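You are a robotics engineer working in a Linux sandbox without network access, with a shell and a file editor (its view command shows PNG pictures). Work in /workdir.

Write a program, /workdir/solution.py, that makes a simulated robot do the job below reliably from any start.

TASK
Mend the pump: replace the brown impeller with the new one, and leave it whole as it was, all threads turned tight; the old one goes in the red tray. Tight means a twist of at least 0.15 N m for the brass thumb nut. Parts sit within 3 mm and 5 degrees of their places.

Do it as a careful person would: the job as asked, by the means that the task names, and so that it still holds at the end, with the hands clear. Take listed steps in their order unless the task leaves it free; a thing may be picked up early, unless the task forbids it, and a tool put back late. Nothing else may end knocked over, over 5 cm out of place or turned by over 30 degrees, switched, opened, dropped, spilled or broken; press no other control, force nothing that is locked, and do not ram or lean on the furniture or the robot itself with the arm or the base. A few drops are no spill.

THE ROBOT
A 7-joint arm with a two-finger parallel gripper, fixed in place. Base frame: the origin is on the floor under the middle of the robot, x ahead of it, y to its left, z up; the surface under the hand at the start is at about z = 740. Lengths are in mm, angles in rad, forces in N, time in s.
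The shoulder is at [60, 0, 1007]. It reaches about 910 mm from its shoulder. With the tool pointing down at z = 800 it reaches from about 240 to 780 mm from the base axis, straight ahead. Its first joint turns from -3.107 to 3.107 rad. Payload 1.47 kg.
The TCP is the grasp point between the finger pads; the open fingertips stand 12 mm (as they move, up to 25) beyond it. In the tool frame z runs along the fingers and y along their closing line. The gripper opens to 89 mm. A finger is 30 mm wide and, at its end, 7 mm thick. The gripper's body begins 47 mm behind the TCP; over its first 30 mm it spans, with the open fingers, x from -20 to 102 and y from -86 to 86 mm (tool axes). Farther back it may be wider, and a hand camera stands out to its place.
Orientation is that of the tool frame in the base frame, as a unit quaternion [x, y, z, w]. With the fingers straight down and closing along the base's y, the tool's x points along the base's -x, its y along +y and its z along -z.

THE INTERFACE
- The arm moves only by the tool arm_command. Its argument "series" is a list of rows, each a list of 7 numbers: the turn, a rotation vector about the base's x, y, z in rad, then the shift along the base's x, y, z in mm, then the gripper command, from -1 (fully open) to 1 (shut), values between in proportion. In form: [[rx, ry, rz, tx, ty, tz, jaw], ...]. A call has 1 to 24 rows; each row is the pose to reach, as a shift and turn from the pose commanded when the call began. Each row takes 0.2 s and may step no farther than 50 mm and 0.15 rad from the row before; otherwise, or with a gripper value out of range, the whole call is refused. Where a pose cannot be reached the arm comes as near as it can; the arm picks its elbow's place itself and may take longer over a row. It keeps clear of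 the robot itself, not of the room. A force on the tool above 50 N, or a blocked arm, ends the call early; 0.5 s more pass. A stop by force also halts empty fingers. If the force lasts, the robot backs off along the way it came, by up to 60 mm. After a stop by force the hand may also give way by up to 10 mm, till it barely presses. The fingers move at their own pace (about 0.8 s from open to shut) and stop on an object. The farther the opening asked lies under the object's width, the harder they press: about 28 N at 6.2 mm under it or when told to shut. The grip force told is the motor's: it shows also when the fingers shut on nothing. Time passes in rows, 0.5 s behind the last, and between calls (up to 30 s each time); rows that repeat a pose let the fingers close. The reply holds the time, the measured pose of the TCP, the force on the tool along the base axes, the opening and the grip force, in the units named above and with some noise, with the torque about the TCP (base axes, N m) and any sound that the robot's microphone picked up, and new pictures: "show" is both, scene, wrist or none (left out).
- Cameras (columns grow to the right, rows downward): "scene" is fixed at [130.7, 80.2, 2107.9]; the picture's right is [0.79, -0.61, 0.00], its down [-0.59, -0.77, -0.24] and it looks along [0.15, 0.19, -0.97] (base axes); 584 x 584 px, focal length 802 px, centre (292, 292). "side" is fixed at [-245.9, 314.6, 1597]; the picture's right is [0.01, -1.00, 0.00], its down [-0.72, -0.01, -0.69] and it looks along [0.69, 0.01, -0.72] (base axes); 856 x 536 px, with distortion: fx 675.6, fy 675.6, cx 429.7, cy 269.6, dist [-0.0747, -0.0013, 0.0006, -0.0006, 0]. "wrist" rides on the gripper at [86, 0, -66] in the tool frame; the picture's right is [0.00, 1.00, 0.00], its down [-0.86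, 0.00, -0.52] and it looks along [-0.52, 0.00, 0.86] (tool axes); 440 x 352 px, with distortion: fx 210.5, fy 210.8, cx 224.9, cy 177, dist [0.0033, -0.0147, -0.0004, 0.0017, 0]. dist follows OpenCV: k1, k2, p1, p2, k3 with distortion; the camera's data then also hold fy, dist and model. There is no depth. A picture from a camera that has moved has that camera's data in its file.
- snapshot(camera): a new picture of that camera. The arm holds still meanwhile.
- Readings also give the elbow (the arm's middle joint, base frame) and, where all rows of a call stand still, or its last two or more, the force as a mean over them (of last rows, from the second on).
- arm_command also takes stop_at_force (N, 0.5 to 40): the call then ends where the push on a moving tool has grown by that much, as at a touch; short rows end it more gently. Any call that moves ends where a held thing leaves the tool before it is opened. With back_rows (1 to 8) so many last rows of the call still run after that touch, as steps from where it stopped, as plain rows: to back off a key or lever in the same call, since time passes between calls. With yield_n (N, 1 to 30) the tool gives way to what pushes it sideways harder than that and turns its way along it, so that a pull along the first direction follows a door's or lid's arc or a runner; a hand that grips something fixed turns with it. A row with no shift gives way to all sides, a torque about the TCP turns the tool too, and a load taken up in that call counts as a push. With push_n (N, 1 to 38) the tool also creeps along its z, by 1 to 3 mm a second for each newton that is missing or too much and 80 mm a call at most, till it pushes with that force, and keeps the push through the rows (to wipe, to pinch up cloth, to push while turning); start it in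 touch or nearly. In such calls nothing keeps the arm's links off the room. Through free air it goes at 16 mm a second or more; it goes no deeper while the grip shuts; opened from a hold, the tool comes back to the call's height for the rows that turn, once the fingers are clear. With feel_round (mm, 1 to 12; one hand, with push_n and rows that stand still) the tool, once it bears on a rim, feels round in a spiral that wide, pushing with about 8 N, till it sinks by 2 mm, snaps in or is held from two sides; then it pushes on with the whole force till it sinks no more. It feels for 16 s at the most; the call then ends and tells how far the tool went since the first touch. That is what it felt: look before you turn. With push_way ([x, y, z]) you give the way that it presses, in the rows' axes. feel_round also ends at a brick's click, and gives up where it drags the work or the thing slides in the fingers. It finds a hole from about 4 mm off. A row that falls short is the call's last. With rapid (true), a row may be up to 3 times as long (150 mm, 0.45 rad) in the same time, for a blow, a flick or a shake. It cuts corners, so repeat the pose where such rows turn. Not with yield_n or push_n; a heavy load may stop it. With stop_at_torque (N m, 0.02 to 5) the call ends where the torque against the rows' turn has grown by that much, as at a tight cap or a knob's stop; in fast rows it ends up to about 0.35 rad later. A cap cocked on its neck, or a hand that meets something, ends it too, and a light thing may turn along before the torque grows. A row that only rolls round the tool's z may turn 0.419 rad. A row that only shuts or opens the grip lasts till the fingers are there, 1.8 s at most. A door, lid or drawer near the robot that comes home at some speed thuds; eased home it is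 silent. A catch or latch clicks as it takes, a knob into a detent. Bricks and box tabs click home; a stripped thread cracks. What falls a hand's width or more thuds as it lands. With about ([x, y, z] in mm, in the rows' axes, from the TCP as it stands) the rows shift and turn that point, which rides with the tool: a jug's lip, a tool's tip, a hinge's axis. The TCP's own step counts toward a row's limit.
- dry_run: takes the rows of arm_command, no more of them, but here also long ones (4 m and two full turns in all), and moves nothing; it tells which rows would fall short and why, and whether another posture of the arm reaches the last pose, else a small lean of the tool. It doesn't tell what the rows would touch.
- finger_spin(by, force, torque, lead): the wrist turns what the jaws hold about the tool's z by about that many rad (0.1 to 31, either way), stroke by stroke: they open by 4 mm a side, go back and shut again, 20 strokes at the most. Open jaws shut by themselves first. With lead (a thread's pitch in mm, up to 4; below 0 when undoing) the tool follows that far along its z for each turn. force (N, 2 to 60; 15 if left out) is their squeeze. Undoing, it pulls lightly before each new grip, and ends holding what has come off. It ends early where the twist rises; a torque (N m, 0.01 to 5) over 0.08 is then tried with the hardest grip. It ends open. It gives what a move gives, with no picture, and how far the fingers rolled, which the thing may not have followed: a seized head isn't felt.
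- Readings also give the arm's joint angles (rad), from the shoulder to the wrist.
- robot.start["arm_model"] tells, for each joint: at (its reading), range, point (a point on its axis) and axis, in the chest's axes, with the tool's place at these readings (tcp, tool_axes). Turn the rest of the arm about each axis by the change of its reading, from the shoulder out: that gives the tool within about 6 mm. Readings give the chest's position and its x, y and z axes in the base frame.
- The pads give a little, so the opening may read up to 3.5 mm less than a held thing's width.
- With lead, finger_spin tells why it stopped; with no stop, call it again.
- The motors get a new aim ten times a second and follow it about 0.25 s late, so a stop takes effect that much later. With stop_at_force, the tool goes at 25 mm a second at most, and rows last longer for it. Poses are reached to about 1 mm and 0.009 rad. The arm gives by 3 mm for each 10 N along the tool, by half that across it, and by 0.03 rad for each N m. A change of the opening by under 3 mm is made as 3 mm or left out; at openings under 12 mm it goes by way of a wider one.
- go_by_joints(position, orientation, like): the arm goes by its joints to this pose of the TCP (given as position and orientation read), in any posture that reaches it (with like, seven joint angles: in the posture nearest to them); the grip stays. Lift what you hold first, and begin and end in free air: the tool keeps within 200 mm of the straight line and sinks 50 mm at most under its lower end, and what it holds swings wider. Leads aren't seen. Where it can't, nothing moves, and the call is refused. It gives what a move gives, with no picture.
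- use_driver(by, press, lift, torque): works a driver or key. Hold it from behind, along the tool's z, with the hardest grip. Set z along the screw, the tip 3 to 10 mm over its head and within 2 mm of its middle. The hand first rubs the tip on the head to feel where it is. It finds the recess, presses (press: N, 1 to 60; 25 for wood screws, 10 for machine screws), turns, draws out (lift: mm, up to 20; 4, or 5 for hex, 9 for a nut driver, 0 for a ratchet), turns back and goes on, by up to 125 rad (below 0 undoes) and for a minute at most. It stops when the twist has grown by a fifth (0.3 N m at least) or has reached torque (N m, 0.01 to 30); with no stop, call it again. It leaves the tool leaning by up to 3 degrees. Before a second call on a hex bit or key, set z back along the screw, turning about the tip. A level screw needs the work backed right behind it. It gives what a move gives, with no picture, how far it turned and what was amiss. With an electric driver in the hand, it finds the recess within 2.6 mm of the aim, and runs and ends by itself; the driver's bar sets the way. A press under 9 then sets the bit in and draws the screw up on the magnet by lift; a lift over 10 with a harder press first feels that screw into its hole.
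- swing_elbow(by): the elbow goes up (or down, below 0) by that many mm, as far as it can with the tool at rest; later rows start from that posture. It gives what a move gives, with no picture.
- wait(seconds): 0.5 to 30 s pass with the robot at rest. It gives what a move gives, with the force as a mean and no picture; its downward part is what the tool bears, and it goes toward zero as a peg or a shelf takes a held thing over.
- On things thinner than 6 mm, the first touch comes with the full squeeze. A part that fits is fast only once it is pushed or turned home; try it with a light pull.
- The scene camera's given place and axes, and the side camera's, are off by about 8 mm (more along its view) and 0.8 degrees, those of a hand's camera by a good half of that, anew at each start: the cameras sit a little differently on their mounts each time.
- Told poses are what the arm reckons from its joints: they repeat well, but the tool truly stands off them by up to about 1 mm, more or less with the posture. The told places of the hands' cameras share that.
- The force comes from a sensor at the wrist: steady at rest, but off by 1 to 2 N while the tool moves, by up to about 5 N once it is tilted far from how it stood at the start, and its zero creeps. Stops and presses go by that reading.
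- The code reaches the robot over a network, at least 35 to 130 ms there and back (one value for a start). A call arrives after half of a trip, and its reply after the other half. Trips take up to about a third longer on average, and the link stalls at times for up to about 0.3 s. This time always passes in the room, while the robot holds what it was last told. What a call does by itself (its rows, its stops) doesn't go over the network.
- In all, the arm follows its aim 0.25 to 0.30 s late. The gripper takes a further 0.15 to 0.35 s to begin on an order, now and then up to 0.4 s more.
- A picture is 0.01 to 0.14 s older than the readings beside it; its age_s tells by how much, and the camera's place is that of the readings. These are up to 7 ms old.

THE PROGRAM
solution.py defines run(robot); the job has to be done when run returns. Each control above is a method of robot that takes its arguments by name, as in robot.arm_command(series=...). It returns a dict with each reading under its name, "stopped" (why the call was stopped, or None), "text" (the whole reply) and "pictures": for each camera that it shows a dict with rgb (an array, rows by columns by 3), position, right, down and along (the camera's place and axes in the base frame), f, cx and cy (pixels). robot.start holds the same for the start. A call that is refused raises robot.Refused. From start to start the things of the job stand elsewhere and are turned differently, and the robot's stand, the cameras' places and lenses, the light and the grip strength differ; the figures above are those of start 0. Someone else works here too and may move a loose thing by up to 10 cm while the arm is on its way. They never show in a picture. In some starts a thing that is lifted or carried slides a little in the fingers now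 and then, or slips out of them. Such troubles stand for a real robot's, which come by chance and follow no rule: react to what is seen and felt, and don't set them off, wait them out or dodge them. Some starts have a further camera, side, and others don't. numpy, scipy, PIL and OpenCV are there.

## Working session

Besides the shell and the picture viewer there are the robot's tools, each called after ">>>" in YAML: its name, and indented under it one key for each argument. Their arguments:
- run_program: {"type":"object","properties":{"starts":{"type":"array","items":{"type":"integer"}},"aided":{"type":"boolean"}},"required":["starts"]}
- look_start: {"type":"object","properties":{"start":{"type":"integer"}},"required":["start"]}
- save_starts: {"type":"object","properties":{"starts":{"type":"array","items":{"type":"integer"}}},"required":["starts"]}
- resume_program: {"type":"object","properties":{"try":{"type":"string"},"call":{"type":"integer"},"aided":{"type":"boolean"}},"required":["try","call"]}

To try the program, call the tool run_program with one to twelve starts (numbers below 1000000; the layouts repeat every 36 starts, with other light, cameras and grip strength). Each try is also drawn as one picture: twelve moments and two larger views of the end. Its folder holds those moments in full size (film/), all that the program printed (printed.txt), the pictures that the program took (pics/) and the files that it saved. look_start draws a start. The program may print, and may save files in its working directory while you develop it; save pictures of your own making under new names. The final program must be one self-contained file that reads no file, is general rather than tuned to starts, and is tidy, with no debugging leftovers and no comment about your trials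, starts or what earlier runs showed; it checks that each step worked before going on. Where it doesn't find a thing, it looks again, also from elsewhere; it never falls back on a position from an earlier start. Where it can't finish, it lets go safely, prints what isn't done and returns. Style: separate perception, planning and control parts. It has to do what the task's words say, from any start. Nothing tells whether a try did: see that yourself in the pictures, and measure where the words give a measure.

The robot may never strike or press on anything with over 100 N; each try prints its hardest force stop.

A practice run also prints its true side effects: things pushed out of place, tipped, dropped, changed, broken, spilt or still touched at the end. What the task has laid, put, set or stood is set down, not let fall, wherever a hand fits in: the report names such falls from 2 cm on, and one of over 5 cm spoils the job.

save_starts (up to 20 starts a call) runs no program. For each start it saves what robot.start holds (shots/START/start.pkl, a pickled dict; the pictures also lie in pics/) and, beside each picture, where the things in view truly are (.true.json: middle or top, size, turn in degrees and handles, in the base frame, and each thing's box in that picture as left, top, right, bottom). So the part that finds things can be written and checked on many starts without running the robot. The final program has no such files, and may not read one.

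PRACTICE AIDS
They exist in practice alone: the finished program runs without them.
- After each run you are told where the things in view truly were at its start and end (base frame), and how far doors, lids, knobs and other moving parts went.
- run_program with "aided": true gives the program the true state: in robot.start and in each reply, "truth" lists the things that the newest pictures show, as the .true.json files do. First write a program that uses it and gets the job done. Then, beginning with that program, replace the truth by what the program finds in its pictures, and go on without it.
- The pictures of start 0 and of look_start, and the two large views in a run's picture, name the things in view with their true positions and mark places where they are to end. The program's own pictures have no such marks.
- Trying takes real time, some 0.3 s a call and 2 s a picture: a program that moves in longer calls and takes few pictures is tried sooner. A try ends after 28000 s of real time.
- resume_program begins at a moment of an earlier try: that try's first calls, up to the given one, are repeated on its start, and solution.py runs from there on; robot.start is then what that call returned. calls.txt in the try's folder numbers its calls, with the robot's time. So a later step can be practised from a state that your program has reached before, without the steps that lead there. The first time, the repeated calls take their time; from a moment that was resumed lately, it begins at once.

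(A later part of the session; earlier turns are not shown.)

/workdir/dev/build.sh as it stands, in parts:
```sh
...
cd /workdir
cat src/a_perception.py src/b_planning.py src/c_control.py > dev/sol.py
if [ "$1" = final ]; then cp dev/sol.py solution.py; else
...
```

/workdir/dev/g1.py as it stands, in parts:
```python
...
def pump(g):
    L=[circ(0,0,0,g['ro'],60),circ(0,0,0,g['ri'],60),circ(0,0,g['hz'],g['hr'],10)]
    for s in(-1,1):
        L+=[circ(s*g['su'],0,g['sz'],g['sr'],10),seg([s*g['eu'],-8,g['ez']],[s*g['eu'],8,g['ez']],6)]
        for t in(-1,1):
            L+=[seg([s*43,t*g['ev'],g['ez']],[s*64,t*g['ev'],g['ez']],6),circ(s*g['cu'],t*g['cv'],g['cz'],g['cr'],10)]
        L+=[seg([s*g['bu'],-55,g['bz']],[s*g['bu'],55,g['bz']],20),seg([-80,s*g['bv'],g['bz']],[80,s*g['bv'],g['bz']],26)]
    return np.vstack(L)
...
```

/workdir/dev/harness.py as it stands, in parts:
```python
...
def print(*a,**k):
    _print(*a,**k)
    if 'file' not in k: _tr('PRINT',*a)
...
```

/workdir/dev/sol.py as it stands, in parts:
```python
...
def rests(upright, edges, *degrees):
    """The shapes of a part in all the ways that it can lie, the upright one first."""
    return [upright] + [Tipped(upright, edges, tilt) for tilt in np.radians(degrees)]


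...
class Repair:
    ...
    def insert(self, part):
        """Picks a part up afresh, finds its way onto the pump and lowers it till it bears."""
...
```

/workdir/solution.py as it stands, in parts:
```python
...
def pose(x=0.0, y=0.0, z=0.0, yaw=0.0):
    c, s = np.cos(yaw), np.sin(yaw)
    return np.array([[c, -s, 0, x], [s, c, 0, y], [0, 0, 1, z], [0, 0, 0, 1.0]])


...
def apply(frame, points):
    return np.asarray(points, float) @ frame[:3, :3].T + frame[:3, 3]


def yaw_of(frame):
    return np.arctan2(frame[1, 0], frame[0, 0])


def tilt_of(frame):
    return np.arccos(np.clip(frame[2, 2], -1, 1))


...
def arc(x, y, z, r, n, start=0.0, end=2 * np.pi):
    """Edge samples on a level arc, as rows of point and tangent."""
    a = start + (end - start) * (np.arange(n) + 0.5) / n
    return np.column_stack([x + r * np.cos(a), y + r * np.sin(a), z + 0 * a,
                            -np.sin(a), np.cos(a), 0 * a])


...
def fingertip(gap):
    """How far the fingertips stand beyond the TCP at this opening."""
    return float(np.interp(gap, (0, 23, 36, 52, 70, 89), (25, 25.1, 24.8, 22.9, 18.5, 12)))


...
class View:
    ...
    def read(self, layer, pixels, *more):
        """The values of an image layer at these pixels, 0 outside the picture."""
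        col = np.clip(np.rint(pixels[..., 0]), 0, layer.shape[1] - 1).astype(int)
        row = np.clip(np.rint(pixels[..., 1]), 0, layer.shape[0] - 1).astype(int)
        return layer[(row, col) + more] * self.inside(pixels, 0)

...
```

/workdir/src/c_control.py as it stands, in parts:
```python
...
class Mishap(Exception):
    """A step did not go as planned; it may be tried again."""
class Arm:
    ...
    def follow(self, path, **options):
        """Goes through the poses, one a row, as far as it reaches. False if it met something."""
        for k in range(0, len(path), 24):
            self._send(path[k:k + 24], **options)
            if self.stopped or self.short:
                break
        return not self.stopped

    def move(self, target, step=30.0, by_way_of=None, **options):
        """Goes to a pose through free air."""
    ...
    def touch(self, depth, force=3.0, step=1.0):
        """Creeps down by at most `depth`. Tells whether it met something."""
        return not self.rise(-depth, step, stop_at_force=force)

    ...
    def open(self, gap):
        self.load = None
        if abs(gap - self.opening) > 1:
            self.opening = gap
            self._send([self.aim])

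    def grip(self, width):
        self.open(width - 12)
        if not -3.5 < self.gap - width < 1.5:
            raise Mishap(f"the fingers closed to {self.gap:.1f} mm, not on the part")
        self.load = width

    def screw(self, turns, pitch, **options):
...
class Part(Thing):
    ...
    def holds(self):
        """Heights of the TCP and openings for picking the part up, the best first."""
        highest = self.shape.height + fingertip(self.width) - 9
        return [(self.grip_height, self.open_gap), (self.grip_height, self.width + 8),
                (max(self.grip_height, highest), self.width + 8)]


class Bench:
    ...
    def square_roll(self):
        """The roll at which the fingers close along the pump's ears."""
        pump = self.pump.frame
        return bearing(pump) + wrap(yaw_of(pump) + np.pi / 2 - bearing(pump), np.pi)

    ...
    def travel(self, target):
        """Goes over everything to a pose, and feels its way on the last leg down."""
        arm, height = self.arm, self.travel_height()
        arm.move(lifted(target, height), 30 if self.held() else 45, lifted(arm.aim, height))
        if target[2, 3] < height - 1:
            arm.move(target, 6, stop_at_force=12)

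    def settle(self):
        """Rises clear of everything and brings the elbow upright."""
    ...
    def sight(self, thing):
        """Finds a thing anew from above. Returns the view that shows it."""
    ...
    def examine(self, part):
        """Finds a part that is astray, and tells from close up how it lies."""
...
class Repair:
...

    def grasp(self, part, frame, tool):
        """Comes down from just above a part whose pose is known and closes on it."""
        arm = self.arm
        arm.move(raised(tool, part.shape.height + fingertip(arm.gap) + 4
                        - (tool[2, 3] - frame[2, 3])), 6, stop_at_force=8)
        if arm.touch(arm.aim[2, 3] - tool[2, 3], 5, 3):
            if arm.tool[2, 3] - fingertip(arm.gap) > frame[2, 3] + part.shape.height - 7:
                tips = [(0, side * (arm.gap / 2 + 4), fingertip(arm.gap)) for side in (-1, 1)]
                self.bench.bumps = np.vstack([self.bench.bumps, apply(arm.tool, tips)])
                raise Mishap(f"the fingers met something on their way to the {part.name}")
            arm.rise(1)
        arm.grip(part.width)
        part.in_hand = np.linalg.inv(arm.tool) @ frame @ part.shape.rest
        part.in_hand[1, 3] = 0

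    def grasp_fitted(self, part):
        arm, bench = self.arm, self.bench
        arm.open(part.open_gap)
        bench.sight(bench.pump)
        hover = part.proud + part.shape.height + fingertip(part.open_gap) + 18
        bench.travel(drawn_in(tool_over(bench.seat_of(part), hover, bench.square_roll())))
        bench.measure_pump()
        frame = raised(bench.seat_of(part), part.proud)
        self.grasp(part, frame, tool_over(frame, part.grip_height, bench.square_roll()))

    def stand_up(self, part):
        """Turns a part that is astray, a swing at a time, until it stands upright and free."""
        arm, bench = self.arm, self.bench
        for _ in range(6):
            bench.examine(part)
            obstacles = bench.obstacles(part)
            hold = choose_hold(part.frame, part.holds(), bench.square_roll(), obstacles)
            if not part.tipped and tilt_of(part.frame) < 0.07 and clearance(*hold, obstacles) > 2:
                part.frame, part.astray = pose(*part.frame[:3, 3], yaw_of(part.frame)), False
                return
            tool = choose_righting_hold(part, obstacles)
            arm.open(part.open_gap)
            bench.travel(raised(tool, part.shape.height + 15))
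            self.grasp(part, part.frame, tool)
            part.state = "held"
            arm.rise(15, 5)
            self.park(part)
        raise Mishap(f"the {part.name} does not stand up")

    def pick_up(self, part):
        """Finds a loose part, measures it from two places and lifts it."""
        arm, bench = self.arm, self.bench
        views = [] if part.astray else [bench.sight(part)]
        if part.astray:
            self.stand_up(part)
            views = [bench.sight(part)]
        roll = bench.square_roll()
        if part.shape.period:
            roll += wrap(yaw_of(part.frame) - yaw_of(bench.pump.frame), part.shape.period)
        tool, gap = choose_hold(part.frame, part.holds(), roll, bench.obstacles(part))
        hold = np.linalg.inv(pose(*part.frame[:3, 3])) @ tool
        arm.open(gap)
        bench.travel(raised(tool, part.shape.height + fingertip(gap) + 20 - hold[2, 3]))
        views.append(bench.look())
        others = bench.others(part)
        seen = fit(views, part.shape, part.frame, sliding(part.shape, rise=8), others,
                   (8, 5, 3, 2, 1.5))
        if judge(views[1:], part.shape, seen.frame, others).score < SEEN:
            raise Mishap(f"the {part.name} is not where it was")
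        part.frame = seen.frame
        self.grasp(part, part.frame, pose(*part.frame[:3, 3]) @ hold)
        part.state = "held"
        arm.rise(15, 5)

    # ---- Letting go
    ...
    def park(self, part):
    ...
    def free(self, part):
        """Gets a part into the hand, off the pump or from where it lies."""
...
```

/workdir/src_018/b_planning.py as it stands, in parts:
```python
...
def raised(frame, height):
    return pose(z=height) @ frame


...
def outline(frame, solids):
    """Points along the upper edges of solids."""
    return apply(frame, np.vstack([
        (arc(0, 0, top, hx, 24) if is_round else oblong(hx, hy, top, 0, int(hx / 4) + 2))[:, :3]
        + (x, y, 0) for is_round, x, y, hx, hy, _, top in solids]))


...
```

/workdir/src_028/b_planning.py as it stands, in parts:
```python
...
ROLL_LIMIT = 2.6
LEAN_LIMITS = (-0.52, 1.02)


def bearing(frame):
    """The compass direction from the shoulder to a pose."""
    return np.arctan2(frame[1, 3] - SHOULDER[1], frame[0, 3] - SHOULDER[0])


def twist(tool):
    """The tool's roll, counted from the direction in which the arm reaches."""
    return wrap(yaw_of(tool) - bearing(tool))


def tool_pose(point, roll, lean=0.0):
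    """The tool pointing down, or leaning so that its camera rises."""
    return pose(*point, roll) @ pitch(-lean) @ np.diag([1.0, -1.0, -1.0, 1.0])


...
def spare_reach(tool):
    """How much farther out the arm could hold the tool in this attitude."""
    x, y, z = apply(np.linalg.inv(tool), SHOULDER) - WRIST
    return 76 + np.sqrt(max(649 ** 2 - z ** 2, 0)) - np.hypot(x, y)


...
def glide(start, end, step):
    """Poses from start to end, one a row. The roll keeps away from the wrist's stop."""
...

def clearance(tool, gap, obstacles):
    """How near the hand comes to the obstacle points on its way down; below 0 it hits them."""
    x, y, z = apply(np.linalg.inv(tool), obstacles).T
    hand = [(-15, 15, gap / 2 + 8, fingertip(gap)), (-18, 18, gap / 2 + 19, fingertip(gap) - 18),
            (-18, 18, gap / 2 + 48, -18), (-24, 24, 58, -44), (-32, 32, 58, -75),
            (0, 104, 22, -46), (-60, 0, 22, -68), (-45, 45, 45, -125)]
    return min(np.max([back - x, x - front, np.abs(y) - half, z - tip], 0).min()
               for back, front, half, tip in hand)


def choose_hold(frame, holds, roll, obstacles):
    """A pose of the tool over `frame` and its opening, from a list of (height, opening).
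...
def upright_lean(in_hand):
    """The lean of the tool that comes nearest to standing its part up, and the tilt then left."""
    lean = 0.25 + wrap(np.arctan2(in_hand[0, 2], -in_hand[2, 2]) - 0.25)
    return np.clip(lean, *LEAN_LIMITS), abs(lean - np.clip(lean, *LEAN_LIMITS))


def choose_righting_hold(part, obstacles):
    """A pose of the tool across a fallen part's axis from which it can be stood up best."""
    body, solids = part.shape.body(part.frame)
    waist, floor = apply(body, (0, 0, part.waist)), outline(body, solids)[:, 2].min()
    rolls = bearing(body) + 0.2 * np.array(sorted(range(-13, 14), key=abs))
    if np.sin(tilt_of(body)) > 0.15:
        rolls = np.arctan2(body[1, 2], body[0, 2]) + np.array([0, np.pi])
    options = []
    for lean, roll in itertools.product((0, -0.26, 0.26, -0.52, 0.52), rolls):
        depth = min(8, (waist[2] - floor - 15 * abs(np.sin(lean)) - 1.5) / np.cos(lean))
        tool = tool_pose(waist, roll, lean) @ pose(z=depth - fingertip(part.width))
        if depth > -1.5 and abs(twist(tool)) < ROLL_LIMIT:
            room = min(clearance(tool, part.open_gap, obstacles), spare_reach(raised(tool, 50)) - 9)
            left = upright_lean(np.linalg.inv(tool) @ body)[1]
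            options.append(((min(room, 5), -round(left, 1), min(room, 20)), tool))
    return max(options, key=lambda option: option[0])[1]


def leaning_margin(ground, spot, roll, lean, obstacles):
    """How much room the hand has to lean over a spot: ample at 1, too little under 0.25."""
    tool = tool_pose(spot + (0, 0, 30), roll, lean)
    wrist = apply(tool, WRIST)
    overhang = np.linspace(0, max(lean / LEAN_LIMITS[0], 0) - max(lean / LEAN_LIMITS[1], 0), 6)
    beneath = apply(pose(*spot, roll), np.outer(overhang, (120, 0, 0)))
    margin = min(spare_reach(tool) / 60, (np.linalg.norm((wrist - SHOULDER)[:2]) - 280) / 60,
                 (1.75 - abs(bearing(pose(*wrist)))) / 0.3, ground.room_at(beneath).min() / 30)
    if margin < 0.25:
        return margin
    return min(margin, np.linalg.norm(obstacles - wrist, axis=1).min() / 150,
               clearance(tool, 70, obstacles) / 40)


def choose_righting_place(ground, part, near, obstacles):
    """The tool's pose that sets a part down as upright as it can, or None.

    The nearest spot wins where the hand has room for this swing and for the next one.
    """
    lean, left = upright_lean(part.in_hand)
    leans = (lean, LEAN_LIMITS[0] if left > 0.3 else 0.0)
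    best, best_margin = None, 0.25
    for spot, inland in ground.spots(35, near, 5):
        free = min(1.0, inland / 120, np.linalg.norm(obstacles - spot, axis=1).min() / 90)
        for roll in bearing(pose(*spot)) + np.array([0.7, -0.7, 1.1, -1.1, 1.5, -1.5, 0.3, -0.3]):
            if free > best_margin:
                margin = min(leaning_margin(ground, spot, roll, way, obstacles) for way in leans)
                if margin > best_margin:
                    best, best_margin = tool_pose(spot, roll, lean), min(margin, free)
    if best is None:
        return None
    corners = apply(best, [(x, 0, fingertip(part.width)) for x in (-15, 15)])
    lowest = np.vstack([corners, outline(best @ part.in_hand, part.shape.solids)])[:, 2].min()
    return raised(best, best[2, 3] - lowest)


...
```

View /workdir/runs/030_start40/film.png

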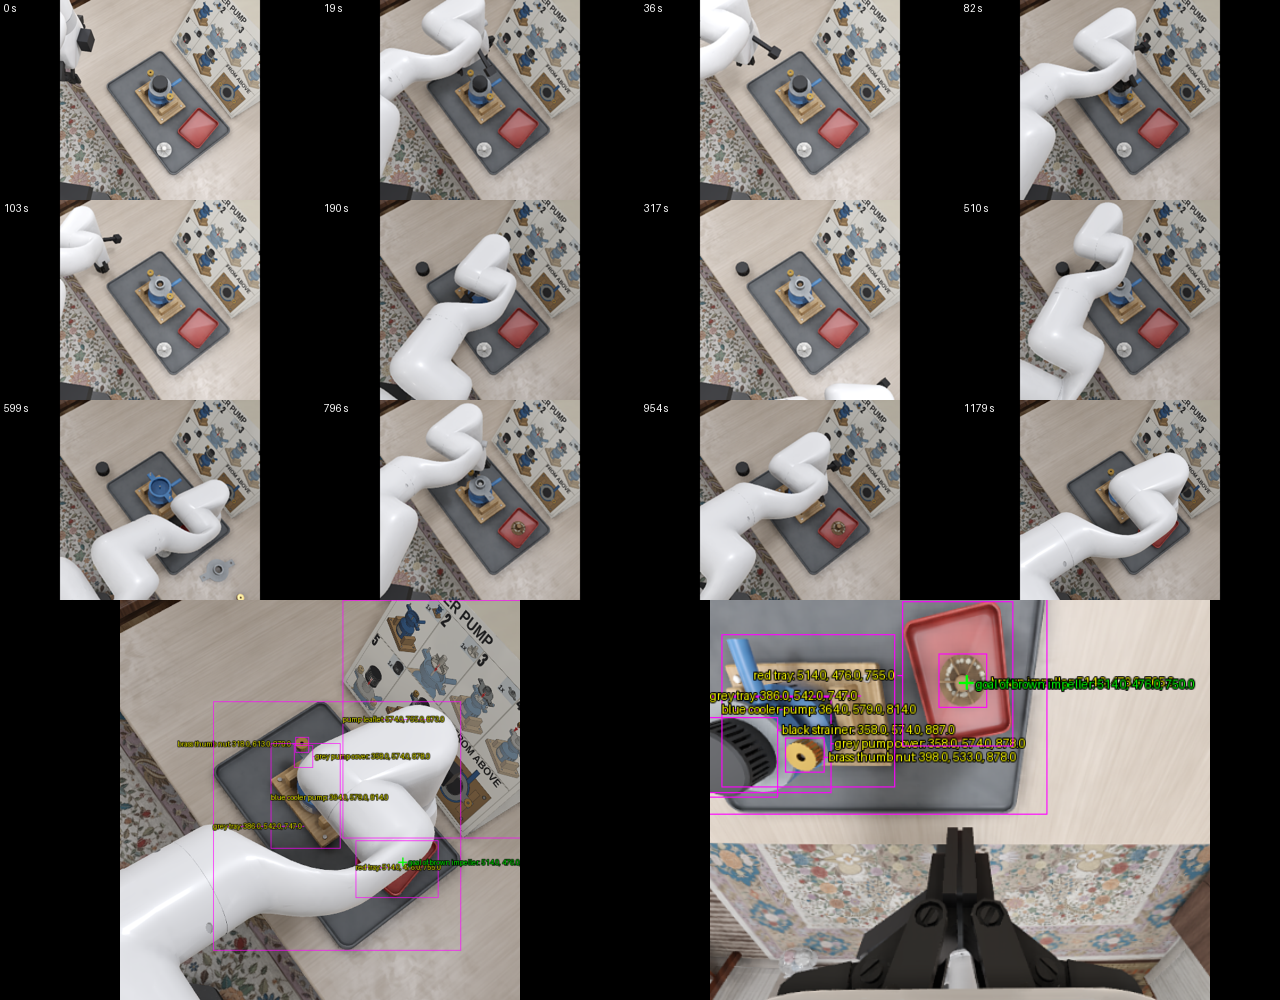

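```bash
cd /workdir; cp -r src src_030; cat dev/harness.py; echo ------; cat dev/x_top.py; echo ------; cat dev/x_drop.py; echo -----; cat dev/ck.py dev/ev2.sh dev/t.sh dev/pic.py; ls runs/028_start23 runs/029_start23; df -h . | tail -1
```

```text
# ================= DEV HARNESS (not part of the final program) =================
import pickle as _pk, time as _time, sys as _sys, traceback as _tb, os as _os
np.set_printoptions(precision=2, suppress=True, linewidth=250)
_T=open('trace.txt','w'); _LOG=[]; _N=[0]; _TRUTH={}; _t0=_time.time()
def _tr(*a): print(*a,file=_T); _T.flush()
def _stack():
    f=_sys._getframe(2); out=[]
    while f:
        n=f.f_code.co_name
        if not n.startswith(('_','<')) and n not in('run','attempt','follow','call','wrapped','main') and f.f_code.co_filename==_stack.__code__.co_filename: out.append(n)
        f=f.f_back
    return '.'.join(out[::-1][-3:])
_LAST={}
def _moves(o):
    by={}
    for x in o.get('truth') or []:
        if 'centre' in x: by.setdefault(x['name'],[]).append(x)
    for n,xs in by.items():
        for x in xs:
            c=np.array(x['centre']); old=_LAST.setdefault(n,[])
            if not any(np.linalg.norm(c-p)<6 and abs(x.get('tilt',0)-t)<5 for p,t in old[-3:]):
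                _tr('     TRUE',n,c,x['yaw'],x.get('tilt')); old.append((c,x.get('tilt',0)))
class _Robot:
    def __init__(s,r): s._r=r; s.start=r.start; s.Refused=r.Refused; s.last=r.start
    def __getattr__(s,name):
        fn=getattr(s._r,name)
        def call(**kw):
            where=_stack()
            try: o=fn(**kw)
            except s.Refused as e: _tr('REFUSED',name,where,e,kw); raise
            _N[0]+=1
            for x in (o.get('truth') or []): _TRUTH.setdefault(x['name'],[]); _TRUTH[x['name']]=[y for y in o['truth'] if y['name']==x['name']]
            if name=='snapshot':
                _LOG.append((_N[0],where,{**s.last,**o})); _tr(_N[0],where,'PIC',len(_LOG)-1); _moves(o); return o
            s.last=o
            R=Rotation.from_quat(o['orientation']).as_matrix(); q=o['joint angles']
            ex=[l for l in o['text'].split('\n') if l and not l.startswith(('clock','position','orientation','ft_force','wrist_torque','finger_','joint','elbow','chest','stopped'))]
            op={k:v for k,v in kw.items() if k not in('series','position','orientation','like')}
            _tr(_N[0],where,f"t={o['clock']:.1f} n={len(kw.get('series',[]))} p={o['position']} r={np.degrees(np.arctan2(R[1,0],R[0,0])):.1f} tl={np.degrees(np.arccos(min(1,-R[2,2]))):.1f} F={o['ft_force']} Tz={o['wrist_torque'][2]} g={o['finger_gap']}/{o['finger_force']} q={q[0]:.2f},{q[2]:.2f},{q[6]:.2f}".replace(', ',','),op or '',('STOP '+o['stopped'][:110]) if o['stopped'] else '',' | '.join(ex).replace('mean force: ','m')[:200])
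            return o
        return call
def _S(s): return 'None' if s is None else f't{np.degrees(tilt_of(s.shape.rest)):.0f} {s.frame[:3,3]} yaw={np.degrees(yaw_of(s.frame)):.1f} tilt={np.degrees(tilt_of(s.frame)):.1f} e={s.edges:.2f} c={s.colour:.2f} sh={s.shown:.2f} S={s.score:.2f}'
_fit=fit
def fit(views,shape,frame,play,*a,**k):
    r=_fit(views,shape,frame,play,*a,**k); n=_sys._getframe(1).f_code.co_name
    if n not in('<listcomp>','<genexpr>','search','spot','locate','tell_rest','refit'): _tr('     fit',n,_S(r),'d',r.frame[:3,3]-frame[:3,3]); _FITS.append((len(_LOG)-1,n,shape,r.frame,views[-1].mount))
    return r
_FITS=[]
def _wrap(cls,name,show):
    f=getattr(cls,name,None)
    if f is None: return
    def wrapped(self,*a,**k):
        r=f(self,*a,**k); show(self,r,*a); return r
    setattr(cls,name,wrapped)
_locate=locate
def locate(views,shape,*a):
    r=_locate(views,shape,*a)
    for x in r[:3]: _tr('     locate',_S(x))
    return r
_tell=tell_rest
def tell_rest(views,shapes,*a):
    rs=[_tell(views,[sh],*a) for sh in shapes]; rs=[r for r in rs if r]
    for r in sorted(rs,key=lambda r:-r.evidence)[:2]: _tr('     rest',_S(r),f'E={r.evidence:.0f}')
    return max(rs,key=lambda r:r.evidence,default=None)
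def _spot(b,r,thing,view,*a):
    _tr('     spot',thing.name,_S(r),'' if r is None or thing.frame is None else f'd={apart(r.frame,thing.frame):.1f}')
    if r is not None: _FITS.append((len(_LOG)-1,'spot',b.shape_of(thing),r.frame,view.mount))
_wrap(Bench,'spot',_spot)
_wrap(Bench,'calibrate',lambda b,r:_tr('     mount',b.mount[:3,3],np.degrees(Rotation.from_matrix(b.mount[:3,:3]).as_rotvec()),'pump',b.pump.frame[:3,3],np.degrees(yaw_of(b.pump.frame))))
_wrap(Bench,'measure_held',lambda b,r,p,*a:_tr('     in_hand',p.name,p.in_hand[:3,3],round(np.degrees(yaw_of(p.in_hand)),2),round(np.degrees(tilt_of(p.in_hand)),2)))
_wrap(Repair,'grasp',lambda b,r,p,*a:_tr('     grasped',p.name,p.in_hand[:3,3],round(np.degrees(yaw_of(p.in_hand)),2)))
_wrap(Repair,'above_seat',lambda b,r,p:_tr('     above_seat',p.name,round(r,2),(b.arm.tool@p.in_hand)[:2,3]-b.bench.seat_of(p)[:2,3]))
_print=print
def print(*a,**k):
    _print(*a,**k)
    if 'file' not in k: _tr('PRINT',*a)
_attempt=Repair.attempt
def _att(self,name,*a):
    names=[s[0] for s in self.steps()]; k=names.index(name) if name in names else 99
    if _RESUME and k<_RESUME[1]: return True
    if k>=_STOP and k!=99: raise SystemExit
    r=self.arm.robot; self.arm.robot=None
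    import copy
    def dump(o):
        return {k:([x.__dict__ for x in v] if k=='views' else v.__dict__ if k=='ground' and v else v) for k,v in o.__dict__.items() if k not in('arm','bench','robot','shape','rests','parts','nuts','pump','tray','strainer','cover','old','new')}
    b=self.bench
    _pk.dump((_N[0],dump(self),dump(self.arm),dump(b),[dump(t) for t in (b.pump,b.tray,*b.parts)]),open(f'ck{k}.pkl','wb')); self.arm.robot=r
    _tr(f'===== STEP {k} {name} after call {_N[0]} real {_time.time()-_t0:.0f}s')
    return _attempt(self,name,*a)
Repair.attempt=_att
_init=Repair.__init__
def _ini(self,robot):
    _init(self,robot)
    if _RESUME:
        n,a,b,c,ts=_pk.load(open(f'/workdir/runs/{_RESUME[0]}/ck{_RESUME[1]}.pkl','rb')); _N[0]=n
        self.__dict__.update(a); self.arm.__dict__.update(b); self.bench.__dict__.update(c)
        vs=[View.__new__(View) for _ in c['views']]
        for v,d in zip(vs,c['views']): v.__dict__.update(d)
        self.bench.views=vs
        if c['ground']: self.bench.ground=Ground.__new__(Ground); self.bench.ground.__dict__.update(c['ground'])
        for t,d in zip((self.bench.pump,self.bench.tray,*self.bench.parts),ts): t.__dict__.update(d)
Repair.__init__=_ini
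_run=run
def run(robot):
    r=_Robot(robot)
    try: _run(r)
    except SystemExit: pass
    except Exception: _tr(_tb.format_exc()); _print(_tb.format_exc()[-900:])
    _tr('END',_N[0],f'real {_time.time()-_t0:.0f}s',__import__('resource').getrusage(0).ru_maxrss//1024,'MB')
    _pk.dump((_LOG,[(i,n,s.__dict__,f,m) for i,n,s,f,m in _FITS]),open('log.pkl','wb'))
_wrap(Repair,'parking',lambda b,r,p:_tr('     parking',p.name,None if r is None else (r[:3,3],round(np.degrees(yaw_of(r))))))
------
_rng=np.random.default_rng(int(__import__('time').time()*1000)%100000)
_ins=Repair.insert; _cnt={}
def _insert(self, part):
    arm,b=self.arm,self.bench; k=_cnt.get(id(part),0)
    if part is not b.cover and k<2 and part.state!='held':
        self.pick_up(part); way=(part.frame-b.seat_of(part))[:2,3]; b.sight(b.pump)
        _cnt[id(part)]=k+1
        d=0 if _rng.random()<.3 else _rng.uniform(3,55)
        if np.linalg.norm(way)<100: way=np.array([1.,-1])
        t=pose(*(way/np.linalg.norm(way)*d))@self.seating_pose(part,part.entry+10)
        b.travel(lifted(t,b.travel_height()-(0 if d else _rng.uniform(0,20))))
        arm.open(part.open_gap); raise Mishap(f'DROP {d:.0f}')
    _ins(self,part)
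Repair.insert=_insert
------
_rng=np.random.default_rng(int(__import__('time').time()*1000)%100000)
def _tip(self, part):
    arm,b=self.arm,self.bench
    self.free(part); part.astray=True; self.park(part); b.examine(part)
    roll=yaw_of(choose_righting_place(b.ground,part,part.frame,b.obstacles(part)))
    w=apply(part.frame,(0,0,part.waist)); tool=tool_pose(w,roll,-0.45)@pose(z=(1 if part in b.nuts else 6)-fingertip(part.width))
    arm.open(part.open_gap); b.travel(raised(tool,40)); self.grasp(part,part.frame,tool); part.state='held'
    b.travel(tool_pose((*tool[:2,3],b.travel_height()),roll))
    b.travel(tool_pose((*tool[:2,3],743+_rng.uniform(45,80)),roll,1.08))
    arm.open(part.open_gap); b.lose(part); b.settle()
def _near(self, part):
    arm,b=self.arm,self.bench
    self.free(part)
    k=_rng.integers(5); r=part.shape.solids[0,3]
    p=[b.pump.frame@pose(72+r,-40),b.pump.frame@pose(0,-62-r-3),b.pump.frame@pose(_rng.uniform(-20,20),-45-r*.7),b.tray.frame@pose(20,10),b.pump.frame@pose(-88-r,20)][k]
    _tr('PRINT drop',k)
    t=tool_pose((*p[:2,3],b.travel_height()-(10 if k!=3 else 60)),b.square_roll()); b.travel(t)
    arm.open(part.open_gap); b.lose(part); b.settle()
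def _steps(self):
    b=self.bench
    out=[("find the pump", self.find_pump),("find the new impeller and the red tray", b.survey, [b.new, b.tray])]
    for k,f in enumerate((self.tip,self.near,self.near)):
        out+=[(f"i{k}", f, b.new),(f"I{k}", self.stand_up, b.new),(f"s{k}", f, b.strainer),(f"S{k}", self.stand_up, b.strainer),(f"n{k}", f, b.nuts[0]),(f"N{k}", self.stand_up, b.nuts[0])]
    return out
Repair.tip=_tip; Repair.near=_near; Repair.steps=_steps
-----
import sys,pickle,numpy as np
sys.path.insert(0,'/workdir/dev'); import sol as S
np.set_printoptions(precision=1,suppress=True,linewidth=200)
def bench(run,k):
    n,a,b,c,ts=pickle.load(open(f'/workdir/runs/{run}/ck{k}.pkl','rb'))
    B=S.Bench(None); B.__dict__.update(c); B.ground=S.Ground.__new__(S.Ground); B.ground.__dict__.update(c['ground'])
    for t,d in zip((B.pump,B.tray,*B.parts),ts): t.__dict__.update(d)
    return B
#!/bin/bash
# ev2.sh run from_step : events incl. truth above the pump, with call numbers
awk -v s="$2" '/^===== STEP/{k=$3} /^[0-9]+ /{n=$1} k>=s && /STEP|PRINT|  rest|TRUE|Error|REFUSED/{ if(/  rest/){if(p)next;p=1}else p=0; if(/TRUE/ && $NF<3 && /(9[0-9][0-9]|878|887|866|814)\.\]/)next; if(/TRUE/&&/(leaflet|tray|scrap|cover)/)next; if(/PRINT|rest/)print n":"$0; else print}' runs/$1/trace.txt | sed 's/  */ /g; s/===== //; s/after call.*$//; s/\(\.[0-9]\)[0-9]\([] ]\)/\1\2/g; s/PRINT While trying to [^:]*://; s/brass thumb //; s/ e=.* S=/ S=/; s/the fingers met something on their way.*/MET/; s/the [a-z ]* is not where it was./NW/; s/\. / /g; s/\.\]/]/' | cut -c1-100 | awk '/STEP/{printf "\n%s",$0;next}{printf " |%s",$0}END{print ""}'
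#!/bin/bash
# t.sh run from_call to_call : compact trace by call numbers
awk -v a="$2" -v b="$3" '/^[0-9]+ /{n=$1} n>=a && n<=b' runs/$1/trace.txt | grep -v "fit refit\| locate\| PIC " | sed 's/STOP stopped in row \([0-9]*\): the force on the tool changed.*asked; th/STOP\1 /; s/stop_at_force/saf/; s/ tl=0\.[0-5]//; s/ Tz=[^ ]*//; s/ t=[0-9.]*//; s/  */ /g; s/^\([0-9]*\) [a-z_]*\.\([a-z_]*\.[a-z_]*\)/\1 \2/; s/, /,/g; s/'"'"'//g; s/out of reach,approached as far as the arm can/SHORT/; s/|* *stops so far: [0-9]*//; s/m\[[^]]*\]//; s/\(\.[0-9]\)[0-9]*\([] ]\)/\1\2/g' | cut -c1-${W:-170}
# pic.py run:call ... : logged wrist pictures side by side
import sys; sys.path.insert(0,'dev')
from r1 import *
ims=[]
for a in sys.argv[1:]:
    r,c=a.split(':'); L,F=load(r); n,w,o=min((l for l in L if 'wrist' in l[2]['pictures']),key=lambda l:abs(l[0]-int(c))); ims.append(np.asarray(o['pictures']['wrist']['rgb'])[...,::-1])
while len(ims)%3: ims.append(ims[0]*0)
cv2.imwrite('dev/v/a.png',np.vstack([np.hstack(ims[i:i+3]) for i in range(0,len(ims),3)]))
runs/028_start23:
calls.txt
ck0.pkl
ck1.pkl
ck10.pkl
ck11.pkl
ck12.pkl
ck13.pkl
ck2.pkl
ck3.pkl
ck4.pkl
ck5.pkl
ck6.pkl
ck7.pkl
ck8.pkl
ck9.pkl
ck99.pkl
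film
film.png
log.pkl
pics
printed.txt
solution.py
trace.txt

runs/029_start23:
calls.txt
ck0.pkl
ck1.pkl
ck10.pkl
ck2.pkl
ck3.pkl
ck4.pkl
ck5.pkl
ck6.pkl
ck7.pkl
ck8.pkl
ck9.pkl
ck99.pkl
film
film.png
log.pkl
pics
printed.txt
solution.py
trace.txt
/dev/vda        252G  7.4G   74G  10% /
```

```bash
cd /workdir; python3 - <<'E'
import re
p='src/b_planning.py'; s=open(p).read()
a=s.index('def choose_righting_hold'); b=s.index('def leaning_margin')
new='''def fallen_holds(part, wary):
    """All the ways to grip a part as it lies: the tool's pose, its opening and their cost.

    The cheapest is a full hold across the part's axis from which one swing stands it up, or,
    if the hand is `wary` of something unseen nearby, a straight one.
    """
    body, solids = part.shape.body(part.frame)
    waist, heights = apply(body, (0, 0, part.waist)), outline(body, solids)[:, 2]
    rolls = np.arctan2(body[1, 2], body[0, 2]) + np.arange(32) * np.pi / 16
    for lean, roll, rise in itertools.product(LEANS, rolls, (0, 5, 10)):
        depth = min(8, (waist[2] - heights.min() - 15 * abs(np.sin(lean)) - 1.5) / np.cos(lean))
        tool = tool_pose(waist, roll, lean) @ pose(z=depth - rise - fingertip(part.width))
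        if depth - rise > -2.5 and abs(twist(tool)) < ROLL_LIMIT:
            in_hand = np.linalg.inv(tool) @ body
            cost = 3 * abs(lean) if wary else upright_lean(in_hand)[1] + abs(lean) / 4
            cost += 3 * abs(in_hand[1, 2]) + rise / 8
            for shift in (0,) if lean else (0, -5, 5, -10, 10):
                yield tool @ pose(shift), part.open_gap, cost + abs(shift) / 25
                yield tool @ pose(shift), part.open_gap - 5, cost + abs(shift) / 25 + 0.3


def choose_righting_hold(part, obstacles, wary):
    """The tool's pose and its opening that best weigh room against cost for a fallen part."""
    def worth(tool, gap, cost):
        room = min(clearance(tool, gap, obstacles), spare_reach(raised(tool, 50)) - 9)
        return 9 * min(room, 0) + np.interp(room, (0, 1, 4, 20), (-5, -1.5, 0, 0.15)) - cost

    return max(fallen_holds(part, wary), key=lambda hold: worth(*hold))[:2]


def choose_stroke(part, obstacles):
    """The poses from and to which the shut fingers, on top of a part, slide it into the open."""
    points = outline(*part.shape.body(part.frame))
    top = points[points[:, 2] > points[:, 2].max() - 1].mean(0)
    walls = cKDTree(obstacles[obstacles[:, 2] > part.frame[2, 3] + 4, :2])

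    def openness(shift):
        room = walls.query(part.frame[:2, 3] + np.outer(np.linspace(0, 1, 9), shift[:2]))[0]
        return min(room.min() - room[0], -1.5), room.sum()

    shift = max(arc(0, 0, 0, 35, 48)[:, :3], key=openness)
    rolls = bearing(part.frame) + 0.1 * np.arange(-25, 26)
    strokes = [[tool_pose(point, roll, lean) @ pose(z=-fingertip(0)) for point in (top, top + shift)]
               for lean, roll in itertools.product(LEANS, rolls)]
    return max(strokes, key=lambda ends: min(4, *(clearance(tool, 0, obstacles) for tool in ends),
                                             spare_reach(raised(ends[0], 50))))


'''
s=s[:a]+new+s[b:]
s=s.replace("LEAN_LIMITS = (-0.52, 1.02)\n","LEANS, LEAN_LIMITS = (0, -0.26, 0.26, -0.52, 0.52), (-0.52, 1.02)\n")
s=s.replace('''    corners = apply(best, [(x, 0, fingertip(part.width)) for x in (-15, 15)])
    lowest = np.vstack([corners, outline(best @ part.in_hand, part.shape.solids)])[:, 2].min()
    return raised(best, best[2, 3] - lowest)
''','''    points = np.vstack([lowest_tips(best, part.width), outline(best @ part.in_hand, part.shape.solids)])
    return raised(best, best[2, 3] - points[:, 2].min())
''')
s=s.replace('''def clearance(tool, gap, obstacles):''','''def lowest_tips(tool, gap):
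    """The lowest point of each finger."""
    corner = np.clip(-100 * tool[2, 0], -15, 15)
    return apply(tool, [(corner, side * (gap / 2 + 4), fingertip(gap)) for side in (-1, 1)])


def clearance(tool, gap, obstacles):''')
s=s.replace('''    points = np.vstack([lowest_tips(best, part.width), outline(best @ part.in_hand, part.shape.solids)])
    return raised(best, best[2, 3] - points[:, 2].min())
''','''    points = [lowest_tips(best, part.width), outline(best @ part.in_hand, part.shape.solids)]
    return raised(best, best[2, 3] - np.vstack(points)[:, 2].min())
''')
open(p,'w').write(s)

p='src/c_control.py'; s=open(p).read()
s=s.replace('''    def grip(self, width):
        self.open(width - 12)
        if not -3.5 < self.gap - width < 1.5:
            raise Mishap(f"the fingers closed to {self.gap:.1f} mm, not on the part")
        self.load = width
''','''    def grip(self, width, anyhow=False):
        """Closes on a part of this width, or `anyhow` on a narrower place of it."""
        least = 12 if anyhow else width
        self.open(least - 12)
        if not least - 3.5 < self.gap < width + (3 if anyhow else 1.5):
            raise Mishap(f"the fingers closed to {self.gap:.1f} mm, not on the part")
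        self.load = least
''')
a=s.index('    def grasp(self, part'); b=s.index('    def grasp_fitted')
s=s[:a]+'''    def grasp(self, part, frame, tool):
        """Comes down from just above a part whose pose is known and closes on it.

        Where that fails, the places of the fingertips are shunned until it succeeds.
        """
        arm, bench, top = self.arm, self.bench, frame[2, 3] + part.shape.height
        arm.move(raised(tool, top + fingertip(arm.gap) + 4 - tool[2, 3]), 6, stop_at_force=8)
        touched = arm.touch(arm.aim[2, 3] - tool[2, 3], 5, 3)
        bench.bumps = np.vstack([bench.bumps, lowest_tips(arm.tool, arm.gap)])
        if touched:
            if top - apply(arm.tool, (0, 0, fingertip(arm.gap)))[2] < (4 if part.astray else 7):
                raise Mishap(f"the fingers met something on their way to the {part.name}")
            arm.rise(1)
        arm.grip(part.width, part.astray)
        bench.bumps = bench.bumps[:0]
        part.in_hand = np.linalg.inv(arm.tool) @ frame @ part.shape.rest
        part.in_hand[1, 3] = 0

'''+s[b:]
a=s.index('    def stand_up(self, part'); b=s.index('        roll = bench.square_roll()\n        if part.shape.period:')
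s=s[:a]+'''    def lift(self, part, tool):
        """Grips a loose part with the tool at this pose, and lifts it off the ground."""
        self.grasp(part, part.frame, tool)
        if not self.arm.rise(15, 5, stop_at_force=10):
            raise Mishap(f"the {part.name} does not come up")
        part.state = "held"

    def rake(self, part, obstacles):
        """Presses the shut fingers on a part that leaves them no room, and slides it out."""
        arm, bench = self.arm, self.bench
        start, end = choose_stroke(part, obstacles)
        arm.open(0)
        bench.travel(raised(start, 15))
        if arm.touch(22):
            arm.follow(glide(arm.aim, raised(end, arm.aim[2, 3] - end[2, 3]), 2), push_n=5)
        bench.settle()

    def stands_free(self, part):
        obstacles = self.bench.obstacles(part)
        hold = choose_hold(part.frame, part.holds(), self.bench.square_roll(), obstacles)
        return not part.tipped and tilt_of(part.frame) < 0.07 and clearance(*hold, obstacles) > 2

    def stand_up(self, part):
        """Turns a part that is astray, a swing at a time, until it stands upright and free."""
        arm, bench, part.astray = self.arm, self.bench, True
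        for _ in range(7):
            bench.examine(part)
            if self.stands_free(part):
                part.frame, part.astray = pose(*part.frame[:3, 3], yaw_of(part.frame)), False
                return
            obstacles = bench.obstacles(part)
            tool, gap = choose_righting_hold(part, obstacles, len(bench.bumps) > 0)
            if clearance(tool, gap, obstacles) < 0:
                self.rake(part, obstacles)
            else:
                arm.open(gap)
                bench.travel(raised(tool, part.shape.height + 15))
                self.lift(part, tool)
                self.park(part)
        raise Mishap(f"the {part.name} does not stand up")

    def pick_up(self, part):
        """Finds a loose part, measures it from two places and lifts it."""
        arm, bench = self.arm, self.bench
        views = [] if part.astray else [bench.sight(part)]
        if part.astray or not self.stands_free(part):
            self.stand_up(part)
            views = [bench.sight(part)]
'''+s[b:]
s=s.replace('''        self.grasp(part, part.frame, pose(*part.frame[:3, 3]) @ hold)
        part.state = "held"
        arm.rise(15, 5)
''','''        self.lift(part, pose(*part.frame[:3, 3]) @ hold)
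''')
open(p,'w').write(s)
E
dev/build.sh final >/dev/null; cp runs/030_start40/solution.py solution.py; awk 'length>100{print FILENAME": "FNR}' src/*; grep -n "def recover" -A12 src/c_control.py
```

```text
src/b_planning.py: 171
833:    def recover(self):
834-        """Makes the hand safe after a mishap, so that the step can begin anew."""
835-        arm, bench = self.arm, self.bench
836-        part = bench.held()
837-        if part is not None and arm.load is None:
838-            bench.lose(part)
839-        if bench.held() is None and arm.gap > 5:
840-            arm.open(min(89, max(arm.opening, arm.gap + 8)))
841-        if bench.pump.frame is not None:
842-            bench.settle()
843-
844-    def attempt(self, name, step, *arguments):
845-        for tries in range(10):
```

```bash
cd /workdir; python3 - <<'E'
p='src/c_control.py'; s=open(p).read()
s=s.replace('''        self.grasp(part, part.frame, tool)
        if not self.arm.rise(15, 5, stop_at_force=10):
            raise Mishap(f"the {part.name} does not come up")
        part.state = "held"
''','''        self.grasp(part, part.frame, tool)
        part.state = "held"
        if not self.arm.rise(15, 5, stop_at_force=10):
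            self.arm.open(part.open_gap)
            raise Mishap(f"the {part.name} does not come up")
''')
s=s.replace('''push_n=5)
        bench.settle()
''','''push_n=5)
        bench.bumps = bench.bumps[:0]
        bench.settle()
''')
open(p,'w').write(s)
p='src/b_planning.py'; s=open(p).read()
s=s.replace('''    strokes = [[tool_pose(point, roll, lean) @ pose(z=-fingertip(0)) for point in (top, top + shift)]
''','''    strokes = [[tool_pose(end, roll, lean) @ pose(z=-fingertip(0)) for end in (top, top + shift)]
''')
open(p,'w').write(s)
E
cat src/a_perception.py src/b_planning.py src/c_control.py > dev/sol.py
cat > dev/fh.py <<'E'
import sys,time; sys.path.insert(0,'/workdir/dev')
from ck import *
B=bench(sys.argv[1],9); n=B.nuts[0]; P=B.pump.frame; T=B.tray.frame
print('tray in pump',(np.linalg.inv(P)@T)[:3,3],np.degrees(S.yaw_of(T)-S.yaw_of(P)))
def case(name,fr,k,wary=False):
    n.shape=n.rests[k]; n.frame=fr; n.astray=True; ob=B.obstacles(n); t0=time.time()
    tool,gap=S.choose_righting_hold(n,ob,wary); c=S.clearance(tool,gap,ob); ih=np.linalg.inv(tool)@fr@n.shape.rest
    print(f'{name:16s} k={k} w={wary:d} lean={np.degrees(S.tilt_of(tool@np.diag([1,-1,-1,1.]))):.0f} tw={S.twist(tool):.1f} gap={gap:.0f} room={c:.1f} tip={S.apply(tool,(0,0,25))[2]-fr[2,3]:.1f} ih={ih[:3,3]} ay={ih[1,2]:.2f} left={S.upright_lean(ih)[1]:.2f} {time.time()-t0:.1f}s',end=' ')
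    if c<0:
        a,b=S.choose_stroke(n,ob); print('RAKE',(np.linalg.inv(T)@b)[:2,3]-(np.linalg.inv(T)@a)[:2,3],f'lean={np.degrees(S.tilt_of(a@np.diag([1,-1,-1,1.]))):.0f} room={S.clearance(a,0,ob):.1f}',end='')
    print()
for k in range(4):
    case('open',P@S.pose(150,-120,0,1),k)
    case('by red wall',T@S.pose(0,-50-12,0,0.3),k); 
    case('by red wall',T@S.pose(0,-50-12,0,1.57),k,True)
    case('channel',P@S.pose(100,40,0,1.57),k)
    case('red corner',T@S.pose(46,31,4,0.5),k)
    case('by base',P@S.pose(0,-72,0,0),k)
    case('on base',P@S.pose(0,-54,13,0),k)
E
python3 dev/fh.py 028_start23
```

```text
tray in pump [180.5  56.8   2.3] -0.26602466245634165
open             k=0 w=0 lean=0 tw=-0.7 gap=36 room=34.0 tip=4.0 ih=[ 0.  0. 29.] ay=0.00 left=0.00 0.2s 
by red wall      k=0 w=0 lean=0 tw=0.1 gap=36 room=4.2 tip=4.0 ih=[10.  0. 29.] ay=0.00 left=0.00 0.2s 
by red wall      k=0 w=1 lean=0 tw=0.1 gap=36 room=4.2 tip=4.0 ih=[10.  0. 29.] ay=0.00 left=0.00 0.2s 
channel          k=0 w=0 lean=0 tw=-1.6 gap=36 room=0.4 tip=14.0 ih=[ 0.  0. 39.] ay=0.00 left=0.00 0.2s 
red corner       k=0 w=0 lean=0 tw=-0.6 gap=36 room=0.2 tip=14.0 ih=[10.  0. 39.] ay=0.00 left=0.00 0.2s 
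by base          k=0 w=0 lean=30 tw=2.6 gap=36 room=2.2 tip=13.4 ih=[ 5.9 -0.  37. ] ay=0.00 left=0.00 0.2s 
on base          k=0 w=0 lean=30 tw=2.4 gap=36 room=4.8 tip=13.4 ih=[ 5.9  0.  37. ] ay=-0.00 left=0.00 0.2s 
open             k=1 w=0 lean=0 tw=-0.5 gap=36 room=34.0 tip=4.0 ih=[-7.9  0.  23.3] ay=-0.00 left=0.00 0.2s 
by red wall      k=1 w=0 lean=0 tw=0.1 gap=36 room=4.1 tip=4.0 ih=[ 7.  -7.3 23.3] ay=0.73 left=0.00 0.2s 
by red wall      k=1 w=1 lean=0 tw=0.1 gap=36 room=4.2 tip=4.0 ih=[ 2.1 -0.  23.3] ay=0.00 left=0.00 0.2s 
channel          k=1 w=0 lean=0 tw=-1.6 gap=36 room=0.4 tip=14.0 ih=[ 0.   7.9 33.3] ay=-0.79 left=0.00 0.2s 
red corner       k=1 w=0 lean=0 tw=-0.7 gap=36 room=0.2 tip=14.0 ih=[ 2.3 -1.5 33.3] ay=0.15 left=0.00 0.2s 
by base          k=1 w=0 lean=30 tw=2.6 gap=36 room=2.3 tip=13.4 ih=[ 5.7  7.3 30.5] ay=-0.73 left=0.46 0.2s 
on base          k=1 w=0 lean=30 tw=-2.5 gap=36 room=4.1 tip=13.4 ih=[-1.8  5.6 34.8] ay=-0.56 left=0.00 0.2s 
open             k=2 w=0 lean=30 tw=-0.4 gap=36 room=6.7 tip=9.0 ih=[-8.7  0.  27.5] ay=-0.00 left=0.03 0.2s 
by red wall      k=2 w=0 lean=0 tw=0.1 gap=36 room=3.5 tip=3.3 ih=[ 6.2 -9.2 17.1] ay=0.92 left=0.55 0.2s 
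by red wall      k=2 w=1 lean=0 tw=0.1 gap=36 room=3.5 tip=3.3 ih=[-0.  -0.  17.1] ay=0.00 left=0.55 0.2s 
channel          k=2 w=0 lean=0 tw=-1.6 gap=36 room=0.4 tip=13.3 ih=[ 0.  10.  27.1] ay=-1.00 left=0.34 0.2s 
red corner       k=2 w=0 lean=0 tw=-0.7 gap=36 room=-0.5 tip=13.3 ih=[ 0.2 -2.  27.1] ay=0.20 left=0.55 0.2s RAKE [-15.4 -31.4] lean=15 room=5.0
by base          k=2 w=0 lean=30 tw=2.6 gap=36 room=2.4 tip=13.4 ih=[ 3.3  9.2 25.6] ay=-0.92 left=1.57 0.2s 
on base          k=2 w=0 lean=30 tw=-2.5 gap=36 room=3.7 tip=13.4 ih=[-6.1  7.1 31. ] ay=-0.71 left=0.03 0.2s 
open             k=3 w=0 lean=15 tw=-0.4 gap=36 room=22.6 tip=5.5 ih=[-2.6  0.  15.8] ay=-0.00 left=1.86 0.1s 
by red wall      k=3 w=0 lean=0 tw=0.0 gap=36 room=4.3 tip=6.6 ih=[10.  -0.  16.6] ay=0.00 left=2.12 0.1s 
by red wall      k=3 w=1 lean=0 tw=0.1 gap=36 room=4.0 tip=1.6 ih=[10.  -0.  11.6] ay=0.00 left=2.12 0.1s 
channel          k=3 w=0 lean=0 tw=-1.6 gap=36 room=-0.0 tip=6.6 ih=[ 0.   0.  16.6] ay=-0.00 left=2.12 0.1s RAKE [-2.4 34.9] lean=0 room=0.9
red corner       k=3 w=0 lean=0 tw=-0.7 gap=31 room=-4.0 tip=1.6 ih=[10.  -0.  11.6] ay=0.00 left=2.12 0.1s RAKE [-15.4 -31.4] lean=15 room=4.7
by base          k=3 w=0 lean=15 tw=2.6 gap=36 room=-5.6 tip=5.5 ih=[-2.6  0.  15.8] ay=-0.00 left=1.86 0.1s RAKE [  2.4 -34.9] lean=30 room=4.8
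on base          k=3 w=0 lean=15 tw=2.6 gap=36 room=-6.8 tip=5.5 ih=[-2.6  0.  15.8] ay=-0.00 left=1.86 0.1s RAKE [  2.4 -34.9] lean=30 room=4.1
```

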